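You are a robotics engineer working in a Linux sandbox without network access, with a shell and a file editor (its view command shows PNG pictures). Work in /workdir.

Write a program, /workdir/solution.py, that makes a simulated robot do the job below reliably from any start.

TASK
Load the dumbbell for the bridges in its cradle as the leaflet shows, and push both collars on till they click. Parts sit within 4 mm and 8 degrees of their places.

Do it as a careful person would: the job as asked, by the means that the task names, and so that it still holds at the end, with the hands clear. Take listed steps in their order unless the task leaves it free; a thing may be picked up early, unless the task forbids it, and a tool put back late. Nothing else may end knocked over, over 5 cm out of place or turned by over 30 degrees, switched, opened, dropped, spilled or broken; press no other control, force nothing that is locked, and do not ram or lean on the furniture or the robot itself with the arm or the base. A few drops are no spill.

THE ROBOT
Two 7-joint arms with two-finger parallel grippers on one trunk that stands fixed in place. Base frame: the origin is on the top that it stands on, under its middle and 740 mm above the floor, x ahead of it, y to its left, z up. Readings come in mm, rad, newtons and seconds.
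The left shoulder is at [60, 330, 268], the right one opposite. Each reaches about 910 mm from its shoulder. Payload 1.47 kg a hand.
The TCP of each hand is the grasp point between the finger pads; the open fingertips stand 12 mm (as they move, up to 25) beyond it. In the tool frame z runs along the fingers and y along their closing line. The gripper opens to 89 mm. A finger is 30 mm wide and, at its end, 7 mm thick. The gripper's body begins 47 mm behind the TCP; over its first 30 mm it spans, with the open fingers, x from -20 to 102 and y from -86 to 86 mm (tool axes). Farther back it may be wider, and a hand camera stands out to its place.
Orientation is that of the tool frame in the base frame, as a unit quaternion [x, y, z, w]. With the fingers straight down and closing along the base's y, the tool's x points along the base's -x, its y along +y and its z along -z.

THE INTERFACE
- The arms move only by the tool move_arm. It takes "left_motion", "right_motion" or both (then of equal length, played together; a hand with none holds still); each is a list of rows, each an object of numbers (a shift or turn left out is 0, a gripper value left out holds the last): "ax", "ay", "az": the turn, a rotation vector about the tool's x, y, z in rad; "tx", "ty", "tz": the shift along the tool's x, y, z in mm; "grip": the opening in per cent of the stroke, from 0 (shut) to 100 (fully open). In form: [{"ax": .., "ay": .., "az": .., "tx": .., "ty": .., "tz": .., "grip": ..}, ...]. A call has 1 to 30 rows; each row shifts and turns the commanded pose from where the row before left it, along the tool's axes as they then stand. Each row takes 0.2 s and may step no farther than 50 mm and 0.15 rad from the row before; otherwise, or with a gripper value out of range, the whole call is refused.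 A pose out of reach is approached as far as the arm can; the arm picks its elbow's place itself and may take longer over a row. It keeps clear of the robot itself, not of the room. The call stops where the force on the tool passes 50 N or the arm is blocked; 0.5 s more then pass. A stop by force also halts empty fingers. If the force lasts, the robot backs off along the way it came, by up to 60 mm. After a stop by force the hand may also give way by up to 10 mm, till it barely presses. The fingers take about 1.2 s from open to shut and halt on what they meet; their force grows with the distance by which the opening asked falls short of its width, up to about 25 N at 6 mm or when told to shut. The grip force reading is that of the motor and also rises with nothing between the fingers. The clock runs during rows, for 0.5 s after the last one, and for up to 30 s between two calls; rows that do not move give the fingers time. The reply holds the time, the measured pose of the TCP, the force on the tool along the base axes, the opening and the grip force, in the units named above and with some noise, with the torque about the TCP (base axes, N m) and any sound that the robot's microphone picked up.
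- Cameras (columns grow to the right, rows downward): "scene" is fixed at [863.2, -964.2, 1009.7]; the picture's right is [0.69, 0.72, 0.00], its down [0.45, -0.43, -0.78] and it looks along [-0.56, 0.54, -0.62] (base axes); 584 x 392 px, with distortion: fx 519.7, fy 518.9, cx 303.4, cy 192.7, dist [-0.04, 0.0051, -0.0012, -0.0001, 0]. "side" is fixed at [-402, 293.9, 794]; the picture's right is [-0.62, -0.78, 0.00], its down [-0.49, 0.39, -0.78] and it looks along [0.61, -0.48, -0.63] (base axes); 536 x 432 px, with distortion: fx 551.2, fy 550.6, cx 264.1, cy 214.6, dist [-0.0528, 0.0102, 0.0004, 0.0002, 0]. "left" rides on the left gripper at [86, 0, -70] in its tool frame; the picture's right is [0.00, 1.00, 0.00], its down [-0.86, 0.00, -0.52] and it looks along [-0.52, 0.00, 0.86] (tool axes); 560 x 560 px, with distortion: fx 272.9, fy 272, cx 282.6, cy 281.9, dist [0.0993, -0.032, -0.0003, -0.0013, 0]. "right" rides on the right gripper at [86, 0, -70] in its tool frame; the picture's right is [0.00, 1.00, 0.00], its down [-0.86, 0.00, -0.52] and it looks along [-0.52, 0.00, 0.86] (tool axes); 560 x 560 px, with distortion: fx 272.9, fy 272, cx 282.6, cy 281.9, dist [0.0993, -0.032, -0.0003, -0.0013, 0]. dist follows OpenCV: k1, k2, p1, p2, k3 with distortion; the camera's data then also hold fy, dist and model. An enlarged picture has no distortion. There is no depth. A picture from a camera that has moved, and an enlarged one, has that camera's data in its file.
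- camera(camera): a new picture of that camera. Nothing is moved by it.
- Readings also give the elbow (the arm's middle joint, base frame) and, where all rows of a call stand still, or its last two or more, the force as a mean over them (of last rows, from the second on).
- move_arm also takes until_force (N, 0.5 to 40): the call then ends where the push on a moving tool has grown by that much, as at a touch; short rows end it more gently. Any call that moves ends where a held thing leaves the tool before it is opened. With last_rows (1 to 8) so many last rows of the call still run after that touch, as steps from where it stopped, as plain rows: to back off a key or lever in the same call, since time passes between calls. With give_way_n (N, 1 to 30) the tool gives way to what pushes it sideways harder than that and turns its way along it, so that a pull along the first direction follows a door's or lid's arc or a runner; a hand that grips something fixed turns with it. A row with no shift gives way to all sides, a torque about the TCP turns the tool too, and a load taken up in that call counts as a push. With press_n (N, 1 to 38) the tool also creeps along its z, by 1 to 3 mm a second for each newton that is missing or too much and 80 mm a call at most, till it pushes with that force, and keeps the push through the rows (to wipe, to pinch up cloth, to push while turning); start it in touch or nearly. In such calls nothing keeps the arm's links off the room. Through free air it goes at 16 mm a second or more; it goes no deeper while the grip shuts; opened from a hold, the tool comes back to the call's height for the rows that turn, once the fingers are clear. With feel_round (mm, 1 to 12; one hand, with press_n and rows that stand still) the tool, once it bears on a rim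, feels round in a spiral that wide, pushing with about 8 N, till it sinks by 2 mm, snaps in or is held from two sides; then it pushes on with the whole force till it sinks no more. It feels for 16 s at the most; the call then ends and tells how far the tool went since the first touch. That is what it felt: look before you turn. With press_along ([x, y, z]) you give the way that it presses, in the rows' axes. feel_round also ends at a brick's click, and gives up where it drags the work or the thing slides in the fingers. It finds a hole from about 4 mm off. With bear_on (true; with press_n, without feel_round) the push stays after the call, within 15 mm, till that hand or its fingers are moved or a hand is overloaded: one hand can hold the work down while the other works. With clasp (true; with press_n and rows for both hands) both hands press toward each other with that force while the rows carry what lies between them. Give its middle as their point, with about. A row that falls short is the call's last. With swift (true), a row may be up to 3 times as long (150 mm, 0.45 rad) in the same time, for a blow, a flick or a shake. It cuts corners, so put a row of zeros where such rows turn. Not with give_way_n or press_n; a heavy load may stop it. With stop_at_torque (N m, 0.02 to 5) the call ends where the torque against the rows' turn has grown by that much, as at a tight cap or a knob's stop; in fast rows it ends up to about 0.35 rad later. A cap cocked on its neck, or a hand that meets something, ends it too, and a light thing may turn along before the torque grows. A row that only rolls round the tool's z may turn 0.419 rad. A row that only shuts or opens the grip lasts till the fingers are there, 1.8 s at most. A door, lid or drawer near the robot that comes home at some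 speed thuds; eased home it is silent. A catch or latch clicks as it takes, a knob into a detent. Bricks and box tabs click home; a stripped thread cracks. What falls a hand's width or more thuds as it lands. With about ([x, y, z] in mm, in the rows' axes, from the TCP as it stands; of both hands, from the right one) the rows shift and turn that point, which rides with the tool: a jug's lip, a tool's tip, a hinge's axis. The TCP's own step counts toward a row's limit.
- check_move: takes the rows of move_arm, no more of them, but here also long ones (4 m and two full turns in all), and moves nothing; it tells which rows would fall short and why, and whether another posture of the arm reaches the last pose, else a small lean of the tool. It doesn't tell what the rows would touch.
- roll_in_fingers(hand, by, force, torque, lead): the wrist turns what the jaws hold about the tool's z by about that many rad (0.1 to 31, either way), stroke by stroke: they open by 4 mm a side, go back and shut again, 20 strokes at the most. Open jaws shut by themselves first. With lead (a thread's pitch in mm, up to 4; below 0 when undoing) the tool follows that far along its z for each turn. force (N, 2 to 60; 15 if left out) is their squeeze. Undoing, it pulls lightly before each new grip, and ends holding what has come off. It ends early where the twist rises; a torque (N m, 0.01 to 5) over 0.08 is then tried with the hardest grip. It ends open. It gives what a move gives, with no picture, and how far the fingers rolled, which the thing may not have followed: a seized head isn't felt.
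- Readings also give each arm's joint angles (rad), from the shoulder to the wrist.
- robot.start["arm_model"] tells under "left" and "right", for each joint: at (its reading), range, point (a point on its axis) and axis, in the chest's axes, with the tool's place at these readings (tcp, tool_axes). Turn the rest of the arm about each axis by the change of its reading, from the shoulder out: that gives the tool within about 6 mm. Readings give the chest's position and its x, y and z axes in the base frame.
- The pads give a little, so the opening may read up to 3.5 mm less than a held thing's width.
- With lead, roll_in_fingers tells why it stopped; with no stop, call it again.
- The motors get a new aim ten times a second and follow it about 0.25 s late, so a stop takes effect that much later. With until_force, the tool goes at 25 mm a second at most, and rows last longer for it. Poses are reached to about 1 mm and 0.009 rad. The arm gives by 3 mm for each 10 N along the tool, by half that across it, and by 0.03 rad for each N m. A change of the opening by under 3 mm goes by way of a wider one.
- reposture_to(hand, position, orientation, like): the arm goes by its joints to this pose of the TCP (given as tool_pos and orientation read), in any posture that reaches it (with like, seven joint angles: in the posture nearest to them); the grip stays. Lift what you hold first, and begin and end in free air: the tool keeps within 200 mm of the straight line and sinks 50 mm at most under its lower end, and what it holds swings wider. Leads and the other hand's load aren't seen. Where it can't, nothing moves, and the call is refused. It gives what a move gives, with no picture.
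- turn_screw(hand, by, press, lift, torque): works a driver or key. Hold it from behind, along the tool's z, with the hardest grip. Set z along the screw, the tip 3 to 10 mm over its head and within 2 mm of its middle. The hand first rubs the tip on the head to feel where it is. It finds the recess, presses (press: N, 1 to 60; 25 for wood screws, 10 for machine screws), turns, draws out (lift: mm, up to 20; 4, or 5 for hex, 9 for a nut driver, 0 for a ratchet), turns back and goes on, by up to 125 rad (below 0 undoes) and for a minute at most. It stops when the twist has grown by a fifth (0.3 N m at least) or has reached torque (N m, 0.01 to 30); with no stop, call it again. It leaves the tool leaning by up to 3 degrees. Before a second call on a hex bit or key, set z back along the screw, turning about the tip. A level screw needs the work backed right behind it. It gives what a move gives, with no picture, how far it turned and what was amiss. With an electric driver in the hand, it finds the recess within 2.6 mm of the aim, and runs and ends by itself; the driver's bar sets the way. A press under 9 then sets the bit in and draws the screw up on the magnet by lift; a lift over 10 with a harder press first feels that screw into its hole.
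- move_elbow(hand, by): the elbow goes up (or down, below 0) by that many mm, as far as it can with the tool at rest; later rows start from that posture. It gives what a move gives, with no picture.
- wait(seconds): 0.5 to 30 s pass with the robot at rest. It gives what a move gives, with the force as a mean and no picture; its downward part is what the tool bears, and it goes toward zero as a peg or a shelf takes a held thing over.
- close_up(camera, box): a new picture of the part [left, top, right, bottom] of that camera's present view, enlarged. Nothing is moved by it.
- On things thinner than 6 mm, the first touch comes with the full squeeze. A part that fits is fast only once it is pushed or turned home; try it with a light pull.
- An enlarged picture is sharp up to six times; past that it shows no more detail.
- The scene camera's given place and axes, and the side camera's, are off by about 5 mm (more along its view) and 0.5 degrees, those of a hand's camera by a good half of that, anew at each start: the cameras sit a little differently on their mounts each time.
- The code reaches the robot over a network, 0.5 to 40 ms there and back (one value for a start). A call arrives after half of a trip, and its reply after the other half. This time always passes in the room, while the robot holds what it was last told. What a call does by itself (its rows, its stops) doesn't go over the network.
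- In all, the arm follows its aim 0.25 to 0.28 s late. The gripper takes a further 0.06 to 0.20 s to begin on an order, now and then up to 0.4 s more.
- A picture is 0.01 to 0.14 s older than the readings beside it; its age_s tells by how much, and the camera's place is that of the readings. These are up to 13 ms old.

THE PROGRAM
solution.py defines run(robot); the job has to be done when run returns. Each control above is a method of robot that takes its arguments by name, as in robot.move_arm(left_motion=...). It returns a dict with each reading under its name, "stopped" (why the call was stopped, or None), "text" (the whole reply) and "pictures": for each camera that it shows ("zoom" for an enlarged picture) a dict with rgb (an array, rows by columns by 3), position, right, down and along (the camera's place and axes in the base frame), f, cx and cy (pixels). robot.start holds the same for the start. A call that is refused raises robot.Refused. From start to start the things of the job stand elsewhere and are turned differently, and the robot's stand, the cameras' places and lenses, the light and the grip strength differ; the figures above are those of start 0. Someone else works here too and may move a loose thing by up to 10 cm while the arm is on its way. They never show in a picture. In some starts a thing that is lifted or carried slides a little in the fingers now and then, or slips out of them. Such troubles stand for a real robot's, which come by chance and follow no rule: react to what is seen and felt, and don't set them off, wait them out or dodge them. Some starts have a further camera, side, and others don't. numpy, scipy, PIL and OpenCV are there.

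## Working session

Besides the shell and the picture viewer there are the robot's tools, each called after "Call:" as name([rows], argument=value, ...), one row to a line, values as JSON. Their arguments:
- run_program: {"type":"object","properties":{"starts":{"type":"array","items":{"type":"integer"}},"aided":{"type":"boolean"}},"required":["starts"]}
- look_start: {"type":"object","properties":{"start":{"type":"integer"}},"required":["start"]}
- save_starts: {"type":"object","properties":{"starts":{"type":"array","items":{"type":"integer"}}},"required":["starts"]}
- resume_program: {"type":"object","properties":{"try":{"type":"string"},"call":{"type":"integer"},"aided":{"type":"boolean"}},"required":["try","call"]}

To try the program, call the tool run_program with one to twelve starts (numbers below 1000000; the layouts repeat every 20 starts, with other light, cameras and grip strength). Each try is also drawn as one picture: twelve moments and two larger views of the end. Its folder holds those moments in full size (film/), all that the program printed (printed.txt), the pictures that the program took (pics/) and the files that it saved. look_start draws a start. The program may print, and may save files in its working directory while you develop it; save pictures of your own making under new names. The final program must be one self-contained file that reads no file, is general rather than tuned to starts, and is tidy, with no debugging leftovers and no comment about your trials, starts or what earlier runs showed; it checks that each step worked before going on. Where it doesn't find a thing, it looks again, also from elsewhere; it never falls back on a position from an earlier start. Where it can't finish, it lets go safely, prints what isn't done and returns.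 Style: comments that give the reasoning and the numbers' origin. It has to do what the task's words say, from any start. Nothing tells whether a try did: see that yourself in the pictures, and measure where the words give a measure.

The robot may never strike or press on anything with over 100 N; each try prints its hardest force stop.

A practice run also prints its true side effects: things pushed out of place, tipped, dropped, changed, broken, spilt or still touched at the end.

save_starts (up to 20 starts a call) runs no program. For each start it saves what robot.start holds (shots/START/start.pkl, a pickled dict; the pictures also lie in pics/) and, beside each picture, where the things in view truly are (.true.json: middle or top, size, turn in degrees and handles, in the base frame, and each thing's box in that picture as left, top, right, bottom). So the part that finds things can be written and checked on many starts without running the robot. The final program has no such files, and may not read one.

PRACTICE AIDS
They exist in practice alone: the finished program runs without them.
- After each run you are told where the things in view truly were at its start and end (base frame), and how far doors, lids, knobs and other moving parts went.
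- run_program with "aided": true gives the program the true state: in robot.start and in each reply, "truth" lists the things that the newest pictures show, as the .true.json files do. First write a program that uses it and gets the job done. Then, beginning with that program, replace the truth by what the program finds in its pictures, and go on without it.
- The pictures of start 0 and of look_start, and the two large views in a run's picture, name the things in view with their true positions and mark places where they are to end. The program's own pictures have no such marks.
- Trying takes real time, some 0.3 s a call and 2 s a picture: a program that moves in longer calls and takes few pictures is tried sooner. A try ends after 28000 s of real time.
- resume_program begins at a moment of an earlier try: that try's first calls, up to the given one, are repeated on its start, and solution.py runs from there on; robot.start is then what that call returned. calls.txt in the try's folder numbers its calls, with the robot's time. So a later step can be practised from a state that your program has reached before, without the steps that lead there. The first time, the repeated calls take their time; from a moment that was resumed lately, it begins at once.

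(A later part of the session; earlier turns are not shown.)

```bash
cd /workdir; cat src/c_vision.py src/d_hand.py
```

```text
# ------------------------------------------------------------------------- shapes and pictures
# A shape is a list of convex lumps, each given by its corners in the thing's own frame, in mm.
# The sizes were measured in close pictures.

def prism(corners, y0, y1):
    return np.array([[x, y, z] for x, z in corners for y in (y0, y1)], float)


def slab(half_x, y0, y1, z0, z1):
    return prism([(-half_x, z0), (half_x, z0), (half_x, z1), (-half_x, z1)], y0, y1)


def circle(radius, n=72):
    angles = np.arange(n) * 2 * math.pi / n
    return radius * np.c_[np.cos(angles), np.sin(angles)]


def disc(radius, half, bevel):
    return np.r_[prism(circle(radius), bevel - half, half - bevel),
                 prism(circle(radius - bevel), -half, half)]


CRADLE = [slab(50, -56, 56, 0, 6)]
for _y in ((41.6, 52.9), (-52.9, -41.6)):  # two uprights, each with two horns beside its notch
    CRADLE += [slab(27.7, *_y, 6, 45.8)]
    CRADLE += [prism([(s * 16.2, 45.8), (s * 27.7, 45.8), (s * 27.7, 74.2), (s * 22.2, 74.2),
                      (s * 16.2, 64.7)], *_y) for s in (1, -1)]
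# The bar's dark handle. The shiny flanges at its ends mirror it, so the dark reaches to their tops.
HANDLE = [np.r_[prism(circle(15), -48, 48), prism([(-8, 18), (8, 18)], -56, 56)]]


def darkness(rgb):
    return -np.log(rgb.mean(axis=-1) + 20)


def blueness(rgb):
    return np.log((rgb[..., 2] + 40) / (rgb[..., 0] + 40))


def redness(rgb):
    return np.log((rgb[..., 0] + 40) / (rgb[..., 1] + 40))


class View:
    """An enlarged picture (so without distortion), and where its camera truly stands.

    mount is the camera's error on its mount, in its own axes: a shift in mm, a turn in mrad.
    gain takes the colour cast out.
    """

    def __init__(self, picture, mount, gain=1.0):
        self.rgb = gain * cv2.GaussianBlur(picture["rgb"].astype(np.float32), (0, 0), 0.8)
        self.f, self.centre = picture["f"], np.array([picture["cx"], picture["cy"]])
        self.given_eye = np.array(picture["position"], float)
        self.given_axes = Rotation.from_matrix([picture[k] for k in ("right", "down", "along")]).as_matrix()
        self.remount(mount)

    def remount(self, mount):
        self.mount = mount
        self.eye = self.given_eye + mount[:3] @ self.given_axes
        self.axes = Rotation.from_rotvec(-mount[3:] / 1000).as_matrix() @ self.given_axes

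    def pixels(self, points):
        local = (points - self.eye) @ self.axes.T
        return self.centre + self.f * local[..., :2] / np.maximum(local[..., 2:], 1.0)

    def at_height(self, pixel, z):
        ray = np.r_[(np.asarray(pixel) - self.centre) / self.f, 1] @ self.axes
        return self.eye + ray * (z - self.eye[2]) / min(ray[2], -1e-6)

    def scale(self, point):
        """Pixels to a mm at that point."""
        return self.f / ((point - self.eye) @ self.axes[2])

    @staticmethod
    def sample(image, pixels):
        return ndimage.map_coordinates(image, [pixels[..., 1], pixels[..., 0]], order=1, cval=np.nan)

    def cover(self, shape, p, R, margin):
        """The pixels of a shape, and of margin mm round it."""
        image = np.zeros(self.rgb.shape[:2], np.uint8)
        if (p - self.eye) @ self.axes[2] > 80:  # else it is beside or behind the camera
            for lump in shape:
                hull = cv2.convexHull(self.pixels(p + lump @ R.T).round().astype(np.int32))
                cv2.fillConvexPoly(image, hull, 1)
                cv2.polylines(image, [hull], True, 1, max(1, round(2 * margin * self.scale(p))))
        return image > 0

    def outline(self, shape, p, R):
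        """Points on a shape's silhouette, 2 mm apart (its own frame), and their outward normals."""
        step = 2 * self.scale(p)
        corners = [self.pixels(p + lump @ R.T).astype(np.float32) for lump in shape]
        rings = [cv2.convexHull(c, returnPoints=False)[:, 0] for c in corners]
        points, normals = [], []
        for k, (lump, c, ring) in enumerate(zip(shape, corners, rings)):
            ring = np.r_[ring, ring[0]]
            sides = np.diff(c[ring], axis=0)
            ends = np.r_[0, np.cumsum(np.linalg.norm(sides, axis=1))]
            for s in np.arange(step / 2, ends[-1], step):
                i = np.searchsorted(ends, s) - 1
                part = (s - ends[i]) / (ends[i + 1] - ends[i])
                normal = np.array([sides[i, 1], -sides[i, 0]]) / (ends[i + 1] - ends[i])
                beyond = tuple(map(float, c[ring[i]] + part * sides[i] + step * normal))
                if all(cv2.pointPolygonTest(corners[m][rings[m]], beyond, False) < 0
                       for m in range(len(shape)) if m != k):
                    points.append(lump[ring[i]] * (1 - part) + lump[ring[i + 1]] * part)
                    normals.append(normal)
        return np.reshape(points, (-1, 3)), np.reshape(normals, (-1, 2))

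    def edges(self, shade, pixels, normals, reach):
        """Where the shade falls most steeply along each normal, and by how much it falls there."""
        steps = np.arange(-reach - 3, reach + 3.01, 0.5)
        profile = self.sample(shade, pixels[:, None] + normals[:, None] * steps[:, None])
        fall = np.nan_to_num(-ndimage.gaussian_filter1d(profile, 2.5, axis=1, order=1))[:, 6:-6]
        best, rows = fall.argmax(axis=1), np.arange(len(pixels))
        drop = np.nan_to_num(profile[rows, best] - profile[rows, best + 12])
        return pixels + normals * steps[best + 6][:, None], drop


def fit(views, shape, shade, p, R, doubt, reaches, mount_doubt=np.zeros(6)):
    """Move a shape till its silhouette lies on the edges in the views.

    doubt is how far the first guess may be off: a shift (mm) and a turn (degrees) in the base's
    axes; 0 holds a value fixed. mount_doubt frees the camera's mount too. reaches are the mm
    searched for an edge, round by round. Returns the pose and the share of the outline that fits.
    """
    shades = [shade(view.rgb) for view in views]
    doubt, mount = np.r_[doubt, mount_doubt], views[0].mount
    free = doubt > 0

    def placed(x):
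        change = np.zeros(12)
        change[free] = x * doubt[free]
        if free[6:].any():
            for view in views:
                view.remount(mount + change[6:])
        return p + change[:3], Rotation.from_rotvec(np.radians(change[3:6])).as_matrix() @ R

    def gaps(x, found):
        at, axes = placed(x)
        return np.concatenate([((view.pixels(at + points @ axes.T) - edge) * normals).sum(axis=1)
                               / view.scale(p) for view, points, normals, edge in found])

    x = np.zeros(free.sum())
    trust = 1.2 if free[6:].any() else 0.3  # a view's points share its pose's noise, 0.25 mm
    for reach in reaches:
        at, axes = placed(x)
        found, count = [], 0
        for view, image in zip(views, shades):
            points, normals = view.outline(shape, at, axes)
            edge, drop = view.edges(image, view.pixels(at + points @ axes.T), normals,
                                    max(2, round(reach * view.scale(p))))
            clear = drop > 0.12  # grain and soft shadows stay under this
            found.append((view, points[clear], normals[clear], edge[clear]))
            count += len(points)
        soft = max(0.3, reach / 5)  # wider gaps than this count less and less: they are other edges
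        x = least_squares(lambda x: np.r_[soft * np.arcsinh(gaps(x, found) / soft), trust * x], x).x
    near = max(0.7, 1.0 / views[0].scale(p))  # 0.7 mm, or a pixel in a far picture
    return *placed(x), (np.abs(gaps(x, found)) < near).sum() / max(count, 1)


def search(views, shades, shape, places, turns, solid=True):
    """The place and turn at which a shape stands out best; shades are high where it may be.

    A solid shape must also be so in its middle.
    """
    best = -np.inf, None, None
    cells = np.floor((places[:, :2] - places[:, :2].min(axis=0)) / 64)
    for cell in np.unique(cells, axis=0):  # the silhouette changes little within such a cell
        some = places[(cells == cell).all(axis=1)]
        for R in turns:
            scores = 0
            for view, shade in zip(views, shades):
                points, normals = view.outline(shape, some.mean(axis=0), R)
                pixels = view.pixels(some[:, None] + points[::3] @ R.T)
                across = 4 * view.scale(some[0]) * normals[::3]
                inside, outside = view.sample(shade, pixels - across), view.sample(shade, pixels + across)
                if solid:
                    inside = np.minimum(inside, view.sample(shade, view.pixels(some))[:, None])
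                scores = scores + np.clip(np.nan_to_num(inside - outside), -0.5, 0.5).mean(axis=1)
            if scores.max() > best[0]:
                best = scores.max(), some[scores.argmax()], R
    return best[1:]


def grid(middle, half_x, half_y, half_z=0, step=4):
    ticks = [np.arange(-half, half + 1, step) for half in (half_x, half_y, half_z)]
    return middle + np.stack(np.meshgrid(*ticks), axis=-1).reshape(-1, 3)


class Part:
    """A ring that goes on the bar. Its own y is its axis.

    height is that of its middle when it stands in the rack; held is where its middle is to lie in
    the tool's axes, with the fingers on its faces or across its rim.
    """

    def __init__(self, name, colour, radius, half, bevel, height, held, across):
        self.name, self.colour, self.radius, self.half, self.height = name, colour, radius, half, height
        self.held, self.across = np.array(held, float), across
        self.width = 2 * (radius if across else half)
        self.turn = turn(Z, 90 if across else 0)  # its own axes in the tool's
        self.shape = [disc(radius, half, bevel)]
        self.shade = blueness if colour == "blue" else redness

    def mask(self, rgb):
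        """Its colour, in a picture where the table is a grey of 140.

        There the wooden racks reach a redness of 0.2, orange lies at 0.3 to 0.55 and red beyond;
        glints on steel reach a blueness of 0.45, and the blue plates lie above 0.65.
        """
        red, blue = redness(rgb), blueness(rgb)
        if self.colour == "blue":
            return blue > 0.55
        is_red = (red > 0.5) & (red > -0.72 * blue)
        if self.colour == "red":
            return is_red
        return (red > 0.27) & (blue < -0.55) & ~ndimage.binary_dilation(is_red, iterations=3)

    def spots(self, view, z, hidden=False):
        """The middles of the patches of its colour and of about its size, taken to be at height z."""
        mask = ndimage.binary_closing(self.mask(view.rgb) & ~np.asarray(hidden), iterations=2)
        labels = ndimage.label(mask)[0]
        found = []
        for i, (rows, columns) in enumerate(ndimage.find_objects(labels), 1):
            p = view.at_height([(columns.start + columns.stop - 1) / 2, (rows.start + rows.stop - 1) / 2], z)
            area = (labels[rows, columns] == i).sum() / view.scale(p) ** 2
            if area > 1.5 * self.radius * self.half:  # edge-on it covers 4 x radius x half
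                found.append(p)
        return found

    def patch(self, view, near):
        """Its colour as a shade for a search, blurred by 2 mm to bridge the search's steps."""
        return ndimage.gaussian_filter(0.5 * self.mask(view.rgb), 2 * view.scale(near))

    def locate(self, views, hidden, near):
        """Its pose, however it stands or lies within 30 mm of near, and the share of outline that fits."""
        shades = [np.where(known, np.nan, self.patch(view, near)) for view, known in zip(views, hidden)]
        turns = [turn(Z, yaw) @ turn(X, 90 - tilt)  # about 16 degrees apart
                 for tilt, count, span in ((0, 1, 360), (20, 8, 360), (40, 15, 360), (58, 20, 360),
                                           (74, 22, 360), (90, 12, 180))
                 for yaw in np.arange(count) * span / count]
        p = np.r_[near[:2], 35]
        for half, step in ((30, 6), (9, 3)):
            p, R = search(views, shades, self.shape, grid(p, half, half, half, step), turns, solid=False)
        p, R, share = fit(views, self.shape, self.shade, p, R, [5, 5, 5, 10, 10, 10], [7, 5, 3, 2, 1.5, 1.5])
        sunk = min((p + self.shape[0] @ R.T)[:, 2].min(), 0)  # nothing lies lower than the table
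        return p - sunk * Z, R, share

    def depth(self, held):
        """How far the fingertips reach onto it: past a plate's rim, or past a collar's widest."""
        return fingertip(self.width) - held[2] + (0 if self.across else self.radius)


# A plate is held by its faces, so high that the fingertips (25 mm past the TCP) pass 5 mm clear of
# the sleeve. A collar is held across its rim, as deep as the rack's top lets the fingertips go.
LARGE = Part("large plate", "blue", 48, 5.5, 1.8, height=53, held=(9, 0, 43), across=False)
SMALL = Part("small plate", "orange", 38, 4.5, 1.0, height=43, held=(9, 0, 43), across=False)
COLLAR = Part("collar", "red", 22, 10, 2.3, height=37, held=(0, 0, 12.5), across=True)


class Hand(Arm):
    """An arm with the camera on its gripper."""

    def __init__(self, robot, name):
        super().__init__(robot, name)
        self.mount, self.gain = np.zeros(6), 1.0
        self.lens = View(robot.start["pictures"][name], self.mount)
        self.lens_pose = self.p, self.R
        self.trail = []  # the poses by which what it holds came from its place

    def look(self, point=None, radius=0.0):
        """A picture taken at rest: the whole view, or radius mm round a point."""
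        self.feel()
        size = min(self.lens.rgb.shape[:2])
        middle, half = np.full(2, size / 2), size / 2
        if point is not None:
            p, R = self.lens_pose
            point = p + R @ self.R.T @ (point - self.p)  # where the first picture would show it
            half = np.clip(abs(radius * self.lens.scale(point)), size / 12, size / 2)
            middle = np.clip(self.lens.pixels(point), half, size - half)
        box = [int(v) for v in (*(middle - half), *(middle + half))]
        return View(self.robot.close_up(camera=self.name, box=box)["pictures"]["zoom"], self.mount, self.gain)

    def where(self, point):
        return self.p + self.R @ point

    def holds(self, width):
        """The pads give, so the opening reads up to 3.5 mm under the width that it holds."""
        return width - 4.5 < self.width < width + 2

    def check_hold(self, width):
        if not self.holds(width):
            self.trail = []
            raise Again("it slipped out of the fingers")

    def reach_in(self, p, back=40):
        """Come along the fingers to p, the last part gently."""
        forward = self.aim[1][:, 2]
        self.line(p - back * forward)
        self.settle(p - back * forward)
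        if not self.shift(back * forward, step=6, touch=8) and (p - self.p) @ forward > 4:
            raise Again("the fingers met something on their way in")

    def take(self, p, width):
        """Bring the TCP to p and close on a thing that wide."""
        self.reach_in(p)
        self.trail = [(self.p, self.aim[1])]
        self.open_to(0)
        if not self.holds(width):
            self.trail = []
            raise Again("the fingers did not close on it")

    def carry(self, width, p, R=None):
        arrived = self.line(p, R, step=5, touch=20)  # well over the weight that comes on in lifting
        self.check_hold(width)
        if not arrived and np.linalg.norm(p - self.p) > 10:
            raise Again("the way was blocked")
        self.trail.append((self.p, self.aim[1]))

    def release(self, opening, back):
        self.trail = []
        self.open_to(opening)
        self.shift(-back * self.R[:, 2], step=15)

    def rise(self):
        """Up from the table, the longer part by the joints: in rows the elbow would swing out."""
        self.shift(30 * Z, step=6)
        self.travel([*self.aim[0][:2], 190], self.aim[1])

    def let_go(self):
        """Put back what it holds by the way that it came, and get clear."""
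        for p, R in reversed(self.trail):
            if self.line(self.aim[0] + p - self.p, R, step=5, touch=8):
                self.settle(p)
        self.release(self.width + 10, 90 if self.p[2] < 180 else 0)
```

```bash
cd /workdir; cat src/e_station.py; sed -n 1,260p src/f_job.py
```

```text
# ------------------------------------------------------------------------------- the station

TIP = 131.0  # the sleeves end this far from the bar's middle
PLAY = 2.3  # the flanges stand this far outside the cradle's uprights, so the bar can slide
AXIS_HEIGHT = 61.5  # the notches' floor and the handle's radius
BAR_HEIGHT = 20.5  # of its axis when it lies on its flanges
PEDESTAL = 80.0  # at the bar's height an arm's pedestal is solid this far out (felt; it looks slimmer)


def fingertip(opening):
    """How far the fingertips stand beyond the TCP: 25 mm when shut, 12 when open."""
    return 25 - 13 * (min(opening, 89) / 89) ** 1.7


def gripper(opening):
    """Points on the fingers, the body, the camera and the wrist, in the tool's axes."""
    tip, half = fingertip(opening), opening / 2
    points = []
    for back in np.linspace(0, tip + 47, 9):  # a finger is 7 mm thick at its end, and grows
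        thick = np.interp(back, [0, 25, 70], [7, 14, 42])
        points += [(x, side * (half + t), tip - back) for x in (-15, 0, 15) for side in (1, -1)
                   for t in (0, thick / 2, thick)]
    points += [(x, y, z) for x in (-20, 20) for y in np.linspace(-1, 1, 11) * (42 + half) for z in (-47, -77)]
    points += [(x, y, z) for x, z in ((45, -47), (75, -47), (102, -47), (117, -70), (110, -100))
               for y in (-25, -8, 8, 25)]
    points += [(x, y, z) for x, y in circle(48, 12) for z in range(-100, -281, -30)]
    return np.array(points, float)


def straddles(axis):
    """Tool axes with the fingers on the faces of a standing ring, leant in its plane; none if it lies."""
    if abs(axis[2]) > 0.85:  # it leans by more than 58 degrees
        return []
    down = unit(axis[2] * axis - Z)
    return [np.c_[np.cross(y, z), y, z] for lean in range(-48, 49, 3)
            for y in (axis, -axis) for z in [turn(axis, lean) @ down]]


def sweep(points, poses):
    """Where points of the tool pass in straight moves through these poses, after the first."""
    return np.concatenate([p0 + part * (p1 - p0) + points @ between(R0, R1, part).T
                           for (p0, R0), (p1, R1) in zip(poses, poses[1:])
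                           for part in np.linspace(0, 1, 13)[1:]])


class Station:
    """The cradle's frame (x toward the leaflet, y along the bar), and what stands round it."""

    def __init__(self, origin, axes, pedestals):
        self.origin, self.axes, self.pedestals = origin, axes, pedestals
        self.stock, self.loaded = [], []  # (part, its middle): in the racks, and on the bar
        self.rack_ends = {}  # for each side, the x of the rack's middle and how far out it begins
        mast = self.local(np.zeros(3))  # the robot's own, at the base frame's origin
        self.boxes = [((-50, -56, 0), (50, 56, 10)), ((-28, -53, 0), (28, 53, 75)),  # the cradle, screws and all
                      (mast + (-48, -48, 0), mast + (48, 48, 65)),  # the mast's foot, bracket and pole
                      (mast + (-110, -26, 65), mast + (79, 26, 116)), (mast + (-30, -30, 0), mast + (30, 30, 999))]

    def place(self, x, y, z):
        return self.origin + self.axes @ [x, y, z]

    def local(self, p):
        return (p - self.origin) @ self.axes

    def on_axis(self, hand, along):
        return self.place(0, hand.side * along, AXIS_HEIGHT)

    def along(self, hand, point):
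        """How far out along the bar a point of the tool is, on that hand's side."""
        return hand.side * self.local(hand.where(point))[1]

    def outward(self, hand):
        return hand.side * self.axes[:, 1]

    def pose(self, yaw, lean=0.0):
        return self.axes @ attitude(yaw, lean)

    def room(self, hand):
        """The gap between that arm's pedestal and a large plate held just before the sleeve's end."""
        rim = self.on_axis(hand, TIP + 2 * LARGE.half) - LARGE.radius * self.axes[:, 0]
        return np.linalg.norm((rim - hand.linkage.shoulder)[:2]) - PEDESTAL

    def add_bar(self):
        self.boxes += [((-21, -66, 41), (21, 66, 82)), ((-13, -TIP - PLAY, 49), (13, TIP + PLAY, 74))]

    def add_rack(self, side, stock):
        """A rack is 100 mm wide and 24 high, and ends 21 mm past its first and last slot."""
        self.stock += stock
        x, y, _ = self.local(np.array([p for _, p in stock])).T
        self.boxes.append(((np.median(x) - 52, y.min() - 23, 0), (np.median(x) + 52, y.max() + 23, 24)))
        self.rack_ends[side] = np.median(x), np.abs(y).min() - 21

    def clearance(self, points):
        """How far the points stay from everything there, in mm; below 0 if one is inside."""
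        local = self.local(points)
        x, y, z = local.T
        # The leaflet's foot is 195 mm before the cradle; it leans back by 36 degrees.
        gaps = [z, np.maximum.reduce([0.81 * (192 + 0.725 * z - x), np.abs(y) - 245, z - 268])]
        gaps += [np.maximum(low - local, local - high).max(axis=1) for low, high in self.boxes]
        for part, middle in self.stock + self.loaded:
            x, y, z = (local - self.local(middle)).T
            gaps.append(np.maximum(np.hypot(x, z) - part.radius, np.abs(y) - part.half) - 2)
        for pedestal in self.pedestals:  # higher up it is a column, 65 mm with the robot's own margin
            gaps.append(np.linalg.norm(points - [*pedestal[:2], AXIS_HEIGHT], axis=1) - PEDESTAL)
            gaps.append(np.linalg.norm((points - pedestal)[:, :2], axis=1) - 65)
        return np.min(gaps)

    def known(self, view, part):
        """The pixels of such parts whose places are known."""
        covers = [view.cover(part.shape, p, self.axes, 4) for other, p in self.stock + self.loaded if other is part]
        return np.any(covers + [np.zeros(view.rgb.shape[:2], bool)], axis=0)

    def best_grip(self, hand, grips, opening, usual, onward=()):
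        """Of these TCP poses, the one nearest to the usual turn that has room; None if none has.

        onward are shifts from the grip, for which there must be room too.
        """
        def poses(p, R):
            return [(p + shift, R) for shift in (-80 * R[:, 2], 0, *onward)]

        def cost(p, R):
            room = self.clearance(sweep(gripper(opening), poses(p, R)))
            # With its wrist (250 mm behind the TCP) within 205 mm of the pedestal's axis, the arm
            # folds into itself; and the last joint's travel ends where the camera points back.
            cramped = 205 - np.linalg.norm((p - 250 * R[:, 2] - hand.linkage.shoulder)[:2])
            if room < -2 or cramped > 15 or min(R[0, 0], between(R, usual, 0.5)[0, 0]) < -0.5:
                return np.inf
            return math.degrees(np.linalg.norm(rotvec(usual.T @ R))) + 5 * max(cramped, 0) + 12 * max(2 - room, 0)

        costs = np.array([cost(*grip) for grip in grips])
        ranked = [grips[i] for i in np.argsort(costs)[:12] if np.isfinite(costs[i])]
        return next((grip for grip in ranked if hand.linkage.passes(poses(*grip))), None)

    def low_way(self, points, start, end):
        """The lowest way from one pose to over another that leaves these points of the tool 14 mm of room.

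        What slips out on a low way does not fall far.
        """
        (p0, R0), (p1, R1) = start, end
        ways = [[(p0 + rise * up / up[2], R0), (np.r_[p1[:2], max(p0[2] + rise, p1[2])], R1)]
                for rise in range(16, 161, 4) for up in (Z, -R0[:, 2])]
        touching = min(self.clearance(p0 + points @ R0.T), 0)  # a thing at rest touches its support
        return max(ways, key=lambda way: min(self.clearance(sweep(points, way)), 14)
                   + min(self.clearance(sweep(points, [start, way[0]])) - touching + 1, 0))


# ----------------------------------------------------------------------------------- the job
# The leaflet's steps 3 to 6, with each part's place along the bar in mm from its middle: the
# plates rest against the flange (it ends at 64) and one another, and the collar's catch follows.

STEPS = [(LARGE, 70.0), (LARGE, 81.0), (SMALL, 91.0), (COLLAR, 106.5)]
TRIES = 8


class Job:
    def __init__(self, robot):
        self.robot = robot
        self.left, self.right = self.hands = [Hand(robot, "left"), Hand(robot, "right")]
        self.station = None
        self.missing = ["the bar"] + [f"the {hand.name} {part.name} at {home:.0f} mm"
                                      for part, home in STEPS for hand in self.hands]

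    def park(self, hand):
        """Over its own rack: clear of the other hand, and with the whole side in view."""
        hand.travel(self.station.place(175, hand.side * 250, 260), self.station.pose(180, 10))

    # ------------------------------------------------------------------ step 1: the cradle

    def find_cradle(self):
        for hand in self.hands:  # the leaflet stands 265 mm high
            hand.line([*hand.p[:2], max(hand.p[2], 380)])
        self.right.travel([300, -480, 330], attitude(180, 10))
        for x, y in ((240, -60), (240, 90), (250, -170), (330, -60)):
            self.left.travel([x, y, 330], attitude(180))
            view = self.left.look()
            p, R = search([view], [darkness(view.rgb)], CRADLE, grid(np.array([x - 70, y, 0]), 100, 240),
                          [turn(Z, yaw) for yaw in (-8, 0, 8)])
            p, R, share = fit([view], CRADLE, darkness, p, R, [8, 8, 0, 0, 0, 5], [6, 3, 2])
            if share > 0.6:
                break
        else:
            raise Trouble("the cradle was not found")
        pedestals = [hand.linkage.shoulder for hand in self.hands]
        self.station = Station(p, R, pedestals)
        places, turns = zip(*[self.calibrate(hand) for hand in self.hands])
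        self.station = Station(np.mean(places, axis=0), between(*turns, 0.5), pedestals)
        for hand in self.hands:
            if self.station.room(hand) < -10:
                raise Trouble(f"the {hand.name} arm's pedestal leaves no room to put plates on the bar")
            self.take_stock(hand)

    def calibrate(self, hand):
        """See the cradle from three sides: that tells its place from the camera's mounting error."""
        station = self.station
        hand.open_to(60)
        for lift in (0, 25):
            views = []
            for yaw, lean, at in ((90, 12, (65, -20, 190)), (180, 5, (45, 0, 170)), (270, 12, (65, 20, 190))):
                hand.travel(station.place(*at) + lift * Z, station.pose(yaw, lean))
                views.append(hand.look(station.place(0, 0, 30), 95))
            p, R, share = fit(views, CRADLE, darkness, station.origin, station.axes, [6, 6, 0, 0, 0, 2],
                              [9, 6, 4, 2, 1.5, 1.5], mount_doubt=[2, 2, 4, 4, 4, 4])
            if share > 0.7:
                hand.mount = views[0].mount
                self.park(hand)
                return p, R
        raise Trouble(f"the {hand.name} camera does not make out the cradle")

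    def take_stock(self, hand):
        """Learn the table's colour in this camera, and what stands in this side's rack."""
        station = self.station
        view = hand.look()
        table = view.pixels(grid(station.place(70, hand.side * 200, 0), 110, 220))
        hand.gain = 140 / np.array([np.nanmedian(view.sample(view.rgb[..., c], table)) for c in range(3)])
        view.rgb *= hand.gain
        # Past x = 190 are the pictures on the leaflet.
        stock = [(part, p) for part in (LARGE, SMALL, COLLAR) for p in part.spots(view, part.height)
                 if 60 < station.local(p)[0] < 190 and 0 < hand.side * station.local(p)[1] < 400]
        if stock:
            station.add_rack(hand.side, stock)

    # --------------------------------------------------------------------- step 2: the bar

    def find_bar(self, hand):
        """Ends over the bar; returns its middle."""
        station = self.station
        places = grid(station.place(115, 0, BAR_HEIGHT), 80, 150)  # between cradle, leaflet and racks
        for y in (0, 110, -110):
            hand.travel(station.place(115, y, 330), station.pose(180))
            view = hand.look()
            p, R = search([view], [darkness(view.rgb)], HANDLE, places, [turn(Z, yaw) for yaw in range(-90, 90, 6)])
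            p, R, share = fit([view], HANDLE, darkness, p, R, [6, 6, 0, 0, 0, 6], [5, 3, 2])
            if share < 0.6:
                continue
            hand.travel(p + 130 * Z, R @ attitude(90))
            seen, R, share = fit([hand.look(p, 140)], HANDLE, darkness, p, R, [6, 6, 0, 0, 0, 6], [5, 3, 2, 1.5])
            enough = 0.65 if station.local(p)[0] > 85 else 0.35  # against the dark cradle one side is lost
            if share < enough or np.linalg.norm(seen - p) > 5:
                raise Again("the bar is no longer where it was")
            hand.line(seen + 110 * Z, R @ attitude(90))
            return seen
        # Slipped into the cradle, the dark handle doesn't show at all; the fingers will tell.
        R = station.pose(90, 10)
        hand.travel(station.on_axis(hand, 0) - 110 * R[:, 2], R)
        return station.on_axis(hand, 0)

    @staticmethod
    def bar_in_hand(hand, held):
        """The bar's middle in the tool's axes, from where the handle meets the nearer flange.

        The pads fix all but its slide along its length, which is the tool's x.
        """
        corner = held + [56, 0, -BAR_HEIGHT]
        view = hand.look(hand.where(corner), 35)
        line = corner + np.outer(np.arange(-15, 15.1, 0.25), X)
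        shade = np.mean([view.sample(darkness(view.rgb), view.pixels(hand.p + (line + y * Y) @ hand.R.T))
                         for y in range(-5, 6)], axis=0)
        # The first step to the light counts, for the flange's far edge glints as well.
        lighter = np.flatnonzero(shade[:-6] - shade[6:] > 0.25)
        if not len(lighter) or np.ptp(shade[:lighter[0] + 1]) > 0.3:
            return None
        return held + line[lighter[0] + 5] - corner

    def seat_bar(self, hand):
        station = self.station
        seat, R = station.on_axis(hand, 0), station.pose(90, 10)  # leaning keeps the wrist off the mast
        over = seat + 42 * Z  # there the flanges pass 8 mm over the horns
        hand.open_to(46)
        p, square = self.find_bar(hand), hand.aim[1]
        # With the TCP 9 mm over the axis, the fingertips stay off the table. Close beside the
        # cradle, the hand has to lean away from the horns, and to grip higher.
        grips = [(p - height * leant[:, 2], leant) for lean in range(-30, 31, 5)
                 for leant in [square @ turn(X, lean)] for height in (9, 15)]
        at, leant = station.best_grip(hand, grips, 46, square) or (p - 9 * square[:, 2], square)
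        hand.line(at - 75 * leant[:, 2], leant)
        for _ in range(4):
            hand.take(at, 30)
            held = self.bar_in_hand(hand, hand.R.T @ (p - hand.p) * [1, 0, 1])
            if held is None:
                raise Again("the handle is not gripped in its middle")
            if np.linalg.norm(hand.where(held) - seat) < PLAY + 1.7:
                return hand.release(42, 110)
            hand.carry(30, hand.aim[0] + (over - p)[2] * Z)
            if p[2] < 40:  # come in square, so that the flanges pass outside the uprights
                hand.carry(30, over + 70 * station.axes[:, 0] - R @ held, R)
            hand.carry(30, over - R @ held, R)
            hand.settle(over, held)
            hand.shift(-52 * Z, step=4, touch=6)
            hand.feel()
            hand.check_hold(30)
            if hand.where(held)[2] < AXIS_HEIGHT + 4:
                return hand.release(42, 110)
            # Either it has sunk in the fingers, or a flange sits on the horns. A new grip tells which.
            hand.release(46, 20)
            p, at = seat, seat - 9 * R[:, 2]
        raise Again("the bar does not go down into the cradle")

    # ------------------------------------------------------- steps 3 to 6: finding a part

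    def find_stray(self, hand, part):
        """The middle and turn of such a part that is neither in stock nor loaded, however it lies."""
        station, tried = self.station, []
        for x, y in ((175, 250), (175, 90), (110, 180), (175, -90), (175, 370)):
            hand.travel(station.place(x, hand.side * y, 260), station.pose(180, 10))
            view = hand.look()
            spots = part.spots(view, 30, station.known(view, part))
            for spot in sorted(spots, key=lambda p: np.linalg.norm(p - station.place(90, hand.side * 190, 30))):
                x, y, _ = station.local(spot)
                if not (-130 < x < 200 and -200 < hand.side * y < 430) or any(
                        np.linalg.norm(spot - other) < 15 for other in tried):
                    continue
                tried.append(spot)
                views = []
                for yaw in (90, 180, 270):  # two pictures leave open which way a ring tilts
                    R = station.pose(yaw, 10)
                    hand.travel(station.place(np.clip(x, 110, 150), y, 200) + 35 * R[:, 0] * [1, 1, 0], R)
                    views.append(hand.look(spot, part.radius + 55))
                p, R, share = part.locate(views, [station.known(view, part) for view in views], spot)
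                if share > 0.45:
                    return p, R
        raise Trouble(f"no {part.name} is to be found on the {hand.name} side")

    def confirm(self, hand, part, p, turned, grip):
        """Look from 75 mm before the grip till the part is where the grip expects it; returns its middle."""
        offset, R = grip[0] - p, grip[1]
        for _ in range(3):
            hand.travel(p + offset - 75 * R[:, 2], R)
            view = hand.look(p, part.radius + 25)
            # One picture tells little of the distance, so the height stays as it is known.
            seen, _, share = fit([view], part.shape, part.shade, p, turned, [8, 8, 0, 0, 0, 3], [9, 5, 3, 1.5, 1.5])
            if share < 0.45:
                break
            if np.linalg.norm(seen - p) < 4:
                return seen
            p = seen
        raise Again(f"the {part.name} is not where it seemed to be")

    @staticmethod
    def part_in_hand(hand, part, held):
        """The part's middle in the tool's axes, as the camera sees it now: it may have slid."""
        view = hand.look(hand.where(held), part.radius + 26)
        hand.check_hold(part.width)
        p, R = hand.where(held), hand.R @ part.turn
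        places = p + grid(8 * Z, 12, 0, 16, step=2) @ hand.R.T
        seen, _ = search([view], [part.patch(view, p)], part.shape, places, [R], solid=False)
        fits = [fit([view], part.shape, part.shade, guess, R, [6, 6, 6, 0, 0, 0], [7, 5, 3, 1.5, 1.5])
                for guess in (p, seen)]
        seen, _, share = max(fits, key=lambda found: found[2])
        if share < 0.45 and not part.across:  # a plate that is square in the fingers fits by 0.65 or more
            raise Again("it is askew in the fingers")
        # Slides go downward. The fingers hide some of it, and the room behind it may be of its
        # colour, so a rise or a small change is more likely an error of the fit.
        if share < 0.45 or seen[2] > p[2] - 2:
            return held
        held = hand.R.T @ (seen - hand.p) * [1, 0, 1]
        if part.depth(held) < 0.6 * part.depth(part.held):
            raise Again("it slid down to the fingertips")
        return held

    # ------------------------------------------------------- steps 3 to 6: loading a part

    def usual(self, hand, part, lean):
        """The tool's turn with the part held square to the bar; a collar's puts the camera outboard."""
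        return self.station.pose(180 + 90 * hand.side if part is COLLAR else 180, lean)

    def pick(self, hand, part, p, turned):
        """Grip a standing or leaning part; returns its middle in the tool's axes, or None if there's no way."""
        grips = [(p - R @ part.turn.T @ part.held, R @ part.turn.T) for R in straddles(turned[:, 1])]
        opening = 56 if part is COLLAR else 30
        grip = self.station.best_grip(hand, grips, opening, self.usual(hand, part, 6 if part is COLLAR else 12))
        if grip is None:
            return None
        hand.open_to(opening)
        p = self.confirm(hand, part, p, turned, grip)
        hand.take(p - grip[1] @ part.held, part.width)
        return hand.R.T @ (p - hand.p) * [1, 0, 1]

    def bring(self, hand, part, held):
        """Carry the part to before the sleeve's end, from the front; returns how it is held, and the turn."""
        station = self.station
        # A collar's fingers stand out past its face, and the rear one has to pass the sleeve's end:
        # so a collar comes in on a slant. A plate has to keep off the rack's end instead.
        before = TIP + PLAY + (17 if part.across else part.half + 5)
        R = self.usual(hand, part, 15 if part.across else 12)
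        front = station.place(115, hand.side * (before + (16 if part.across else 2)), AXIS_HEIGHT)
        points = np.r_[gripper(part.width), held + part.shape[0][::3] @ part.turn]
        lifted, (stage, R) = station.low_way(points, hand.aim, (front - R @ held, R))
        hand.carry(part.width, *lifted)
        gripped, held = held, self.part_in_hand(hand, part, held)
        sunk = (hand.R @ (gripped - held))[2]
        if sunk:
            hand.carry(part.width, hand.aim[0] + sunk * Z)
        hand.carry(part.width, stage + sunk * Z, R)
        # From here on, the place to put it back is the open table below.
        hand.trail = [(front + (part.radius - AXIS_HEIGHT) * Z - R @ held, R)]
        held = self.part_in_hand(hand, part, held)
        hand.carry(part.width, front - R @ held)
        R = self.usual(hand, part, self.lean(hand, part))
        hand.carry(part.width, station.on_axis(hand, before) - R @ held, R)
        return held, R

    def lean(self, hand, part):
        """At the sleeve the wrist leans forward, off the mast and, where that is near, off the pedestal."""
        tight = self.station.room(hand) < 35
```

```bash
cd /workdir; sed -n 260,540p src/f_job.py
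```

```text
        tight = self.station.room(hand) < 35
        if part is COLLAR:
            return 43 if tight else 25
        return 32 if tight else 18

    def thread(self, hand, part, held, R, stop):
        """Slide the held part on till its middle is at stop; returns how far out it is then."""
        station, outward = self.station, self.station.outward(hand)
        start = TIP + PLAY + part.half + 3.5
        aside = np.zeros(3)
        for attempt in range(9):
            held = self.part_in_hand(hand, part, held)
            before = station.on_axis(hand, start) + aside
            hand.line(before - R @ held, R, step=6)
            hand.settle(before, held)
            rest = hand.feel()
            for _ in range(4):  # the bevels give knocks that end a row, though nothing is in the way
                arrived = hand.shift((stop - station.along(hand, held)) * outward, step=3, touch=10)
                push = hand.feel() - rest
                hand.check_hold(part.width)
                if arrived or push @ outward > 5:
                    break
            if arrived or station.along(hand, held) < TIP - PLAY - part.half - 3:
                return station.along(hand, held)
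            hand.shift((start - station.along(hand, held)) * outward, step=4)
            across = push - (push @ outward) * outward
            if np.linalg.norm(across) > 2:  # on a bevel, which pushes it toward the middle
                aside = aside + 1.5 * unit(across)
            else:  # flat on the face: try round about
                aside = station.axes @ turn(Y, 135 * attempt) @ [0, 0, 3 + attempt / 3]
        raise Again(f"the {part.name} does not go on the sleeve")

    def push_home(self, hand, part, now, home):
        """Push with a finger on either side of the sleeve, so that the part cannot cock and jam."""
        station, outward = self.station, self.station.outward(hand)
        R = self.usual(hand, COLLAR, self.lean(hand, COLLAR))
        reach = part.half + 15.4  # from the part's middle to the TCP: half a finger's width
        start = station.on_axis(hand, now + reach + 7) - 14 * R[:, 2]
        hand.travel(start - 85 * R[:, 2], R)
        hand.open_to(32)
        hand.reach_in(start)

        def gap():
            return station.along(hand, 0 * Z) - reach - home

        missed = hand.shift(-(gap() + PLAY + 4) * outward, step=2.5, touch=7)
        # Where a plate stays out, the bar is off centre; that slides back at 10 to 16 N. The arm gives
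        # some 5 mm under such a push, hence the small steps. A collar's catch takes at under 5 N.
        for _ in range(12):
            if missed or (hand.clicked if part is COLLAR else gap() < 0.9) or hand.force @ outward > 24:
                break
            hand.shift(-1.2 * outward)
        short = gap()
        hand.shift(8 * outward, step=4)
        hand.shift(-90 * R[:, 2], step=15)
        if missed and short < -PLAY - 2:
            raise Again(f"the {part.name} is not on the sleeve")
        if short > PLAY + 1 or part is COLLAR and not hand.clicked:
            raise Again(f"the {part.name} is not home")

    def load(self, hand, part, home, tries):
        station = self.station
        stock = [item for item in station.stock if item[0] is part and hand.side * station.local(item[1])[1] > 0]
        if stock and not tries:
            item = min(stock, key=lambda item: abs(station.local(item[1])[1]))
            station.stock = [other for other in station.stock if other is not item]
            p, turned = item[1], station.axes
        else:
            p, turned = self.find_stray(hand, part)
        x, y, z = station.local(p)
        now = hand.side * y
        if math.hypot(x, z - AXIS_HEIGHT) > 6 or not 0 < now < TIP + PLAY + part.half / 2:
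            held = self.pick(hand, part, p, turned)
            if held is None:
                self.rescue(hand, part, p, turned)
                raise Again(f"the {part.name} first had to be moved to where it can be gripped")
            held, R = self.bring(hand, part, held)
            hand.clicked = False
            # The inner finger and its opening take 20 mm beside a plate, and 9 beside a collar.
            now = self.thread(hand, part, held, R, home + (9.5 if part is COLLAR else 20))
            hand.release(part.width + 8, 60)
        self.push_home(hand, part, now, home)
        station.loaded.append((part, station.on_axis(hand, home)))

    def collar_seen(self, hand):
        """How far out its collar sits, seen edge-on from above; None if it isn't made out."""
        station = self.station
        p = station.on_axis(hand, STEPS[-1][1])
        R = self.usual(hand, LARGE, self.lean(hand, LARGE))
        hand.travel(p - 110 * R[:, 2], R)
        seen, _, share = fit([hand.look(p, 50)], COLLAR.shape, COLLAR.shade, p, station.axes,
                             [2, 8, 2, 0, 0, 0], [9, 5, 3, 1.5])
        self.park(hand)
        return hand.side * station.local(seen)[1] if share > 0.4 else None

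    def look_over(self):
        """The bar can slide, so it is the distance between the collars that tells whether both hold."""
        home = STEPS[-1][1]
        for _ in range(3):
            seen = [self.collar_seen(hand) for hand in self.hands]
            if None in seen:
                return print("Both collars were felt home, but the last look does not make them out.")
            if sum(seen) < 2 * home + 6:  # a catch leaves its collar about 1.5 mm of play
                return
            hand = self.hands[np.argmax(seen)]
            hand.clicked = False
            self.push_home(hand, COLLAR, max(seen), home)
            self.park(hand)
        raise Trouble("a collar does not stay home")

    # ----------------------------------- a part that slipped out, and fell over or rolled away

    def rescue(self, hand, part, p, turned):
        """Bring it to stand in the open, or at least nearer to that, by the first way that there is room for."""
        if self.pull_out(hand, part, p, turned):
            return
        if part is LARGE:  # it is wider than the jaws open
            self.tip_up(hand, part, self.drag(hand, part, p, turned))
        elif not self.turn_up(hand, part, p, turned):
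            self.drag(hand, part, p, turned)

    def grip_stray(self, hand, part, p, turned, grip, width):
        """Returns the part's middle in the tool's axes."""
        hand.open_to(width + 10)
        seen = self.confirm(hand, part, p, turned, grip)
        hand.take(grip[0] + seen - p, width)
        return hand.R.T @ (seen - hand.p) * [1, 0, 1]

    @staticmethod
    def set_down(hand, width, p):
        """Stand what it holds on the table, which that is to meet with the TCP at about p."""
        hand.carry(width, p + 16 * Z)
        hand.shift(-28 * Z, step=3, touch=3)
        hand.check_hold(width)
        hand.open_to(width + 6)
        hand.feel()  # between the fingers it comes to rest
        hand.release(width + 10, 40)
        hand.rise()

    def pull_out(self, hand, part, p, turned):
        """Pinch 12 mm of the rim of a part that stands in a tight spot, and stand it in the open, if there's room."""
        station, width, inside = self.station, 2 * part.half, part.radius - 12
        grips = [(p - R @ [inside * math.sin(angle), 0, inside * math.cos(angle) + fingertip(width)], R)
                 for R in straddles(turned[:, 1]) for angle in np.radians([-30, -15, 0, 15, 30])]
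        R = station.pose(180, 12)
        grip = station.best_grip(hand, grips, width + 10, R)
        if grip is None:
            return False
        held = self.grip_stray(hand, part, p, turned, grip, width)
        end = station.place(110, hand.side * 130, part.radius) - R @ held
        for pose in station.low_way(np.r_[gripper(width), held + part.shape[0][::3]], hand.aim, (end, R)):
            hand.carry(width, *pose)
        self.set_down(hand, width, end)
        return True

    def turn_up(self, hand, part, p, turned):
        """Take it across its rim, turn it by a right angle and stand it on the table, if there's room.

        The camera must not come within 60 degrees of pointing down, so the hand begins with the
        wrist leant 25 degrees toward the camera, and ends leant 65 degrees away from it.
        """
        station, width = self.station, 2 * part.radius
        level = align(Z, turned[:, 1] * np.sign(turned[2, 1]))
        corner = np.array([15, 0, fingertip(width)])  # the fingers' lowest; it goes 1.5 mm over the support
        grips = []
        for yaw in range(0, 360, 15):
            flat = level @ attitude(yaw)
            R = flat @ turn(Y, -25)
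            grips.append((p + flat @ [3, 0, part.half - 1.5] - R @ corner, R))
        flat = station.pose(180 + 90 * hand.side)
        grip = station.best_grip(hand, grips, width + 10, flat @ turn(Y, -25))
        if grip is None:
            return False
        held = self.grip_stray(hand, part, p, turned, grip, width)
        hand.carry(width, hand.aim[0] + (130 - p[2]) * Z)
        other = self.right if hand is self.left else self.left  # the wrist will lean into its side
        other.travel(station.place(175, other.side * 350, 300), station.pose(180, 10))
        spot, R = station.place(120, hand.side * 110, part.radius), flat @ turn(Y, 65)
        hand.travel(spot + 70 * Z - R @ held, R)
        self.set_down(hand, width, spot - R @ held)
        hand.travel(spot + 200 * Z, station.pose(180, 10))
        return True

    def drag(self, hand, part, p, turned):
        """With a corner of the fingers in its hole, slide it to before the rack's inner end; returns its place."""
        station = self.station
        if hand.side not in station.rack_ends:
            raise Trouble(f"the {hand.name} rack was not seen")
        x, end = station.rack_ends[hand.side]
        x0, y0, _ = station.local(p) * [1, hand.side, 1]
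        gap = part.radius + 8
        if x0 < x - 50 and y0 > end - gap:  # from behind the rack it has to go round the corner
            way = [(x - 50 - gap, end), (x - 50 - 0.7 * gap, end - 0.7 * gap), (x - 50, end - gap)]
        else:
            way = [(across, np.clip(y0, gap - end, end - gap)) for across in (x0, x)]
        way.append((x, end - (gap + 6 if part is LARGE else 90)))  # to turn one up takes room for the camera
        way = [station.place(across, hand.side * out, p[2]) for across, out in way]
        # So spread, the corner wedges in the hole 4 mm over the table: it goes 7 or 5 mm deep.
        opening, grips = 11 if part is SMALL else 8, []
        hole = p + (part.half - 4.5) * turned[:, 1] * np.sign(turned[2, 1])
        for yaw in range(0, 360, 15):
            for lean in (40, -25):
                R = attitude(yaw) @ turn(Y, lean)
                grips.append((hole - R @ [-15 * np.sign(lean), 0, fingertip(opening)], R))
        grip = station.best_grip(hand, grips, opening, station.pose(180), [q - p for q in way])
        if grip is None or abs(turned[2, 1]) < 0.75:  # or its hole is tilted by more than 41 degrees
            raise Trouble(f"the {part.name} is where the fingers have no room")
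        hand.open_to(opening)
        hand.travel(grip[0] - 75 * grip[1][:, 2], grip[1])
        hand.reach_in(grip[0])
        hand.shift(-8 * Z, step=2, touch=3)
        for q in way:
            to = np.r_[(q + grip[0] - p)[:2], hand.aim[0][2]]
            if np.linalg.norm(to - hand.aim[0]) > 5:
                hand.line(to, step=3, press=4)
        hand.rise()
        return np.r_[way[-1][:2], part.half]

    def tip_up(self, hand, part, p):
        """Press the flat plate against the rack's end, and swing its near edge up till it stands there."""
        outward = self.station.outward(hand)
        R = self.station.pose(180 - 90 * hand.side)
        opening = 30  # two fingers apart keep it from rolling aside
        start = np.r_[(p - (part.radius + 15 + 12) * outward)[:2], fingertip(opening) + 2]
        hand.open_to(opening)
        hand.travel(start + 110 * Z, R)
        hand.reach_in(start)
        hand.settle(start)
        if hand.shift(45 * outward, step=3, touch=10):
            raise Again(f"the {part.name} is not at the rack")
        # The arc round the far edge is 5 mm too tight: the arm's give makes that a push of 12 N,
        # and its friction lifts the edge. The plate's thickness keeps the arc 7 mm off the wall.
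        span = part.radius + math.sqrt(part.radius ** 2 - (opening / 2) ** 2)
        foot = hand.aim[0] + span * outward
        for angle in np.radians([0, 10, 20, 30, 45, 60, 75, 90]):
            hand.line(foot - ((span - 5) * math.cos(angle) + 7 * math.sin(angle)) * outward
                      + (span - 5) * math.sin(angle) * Z, step=4)
        hand.rise()  # the fingers end on its top: drawn back, they would pull it over

    # ------------------------------------------------------------------------- the whole

    def attempt(self, hand, name, action):
        for tries in range(TRIES):
            try:
                action(tries)
            except (Again, self.robot.Refused) as why:
                print(f"{name}: {why}")
                hand.let_go()
            else:
                self.missing.remove(name)
                return self.park(hand)
        raise Trouble(f"{TRIES} attempts at {name} failed")

    def do(self):
        self.find_cradle()
        self.attempt(self.left, "the bar", lambda tries: self.seat_bar(self.left))
        self.station.add_bar()
        hands = list(self.hands)
        for part, home in STEPS:
            for hand in hands:
                self.attempt(hand, f"the {hand.name} {part.name} at {home:.0f} mm",
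                             lambda tries: self.load(hand, part, home, tries))
            hands.reverse()
        self.look_over()


def run(robot):
    job = Job(robot)
    try:
        job.do()
        print("The dumbbell is loaded, and both collars clicked.")
    except (Trouble, Again, robot.Refused) as why:
        print(f"Stopped: {why}. Not in place: {', '.join(job.missing) or 'a collar'}.")
        for hand in job.hands:
            hand.let_go()
```

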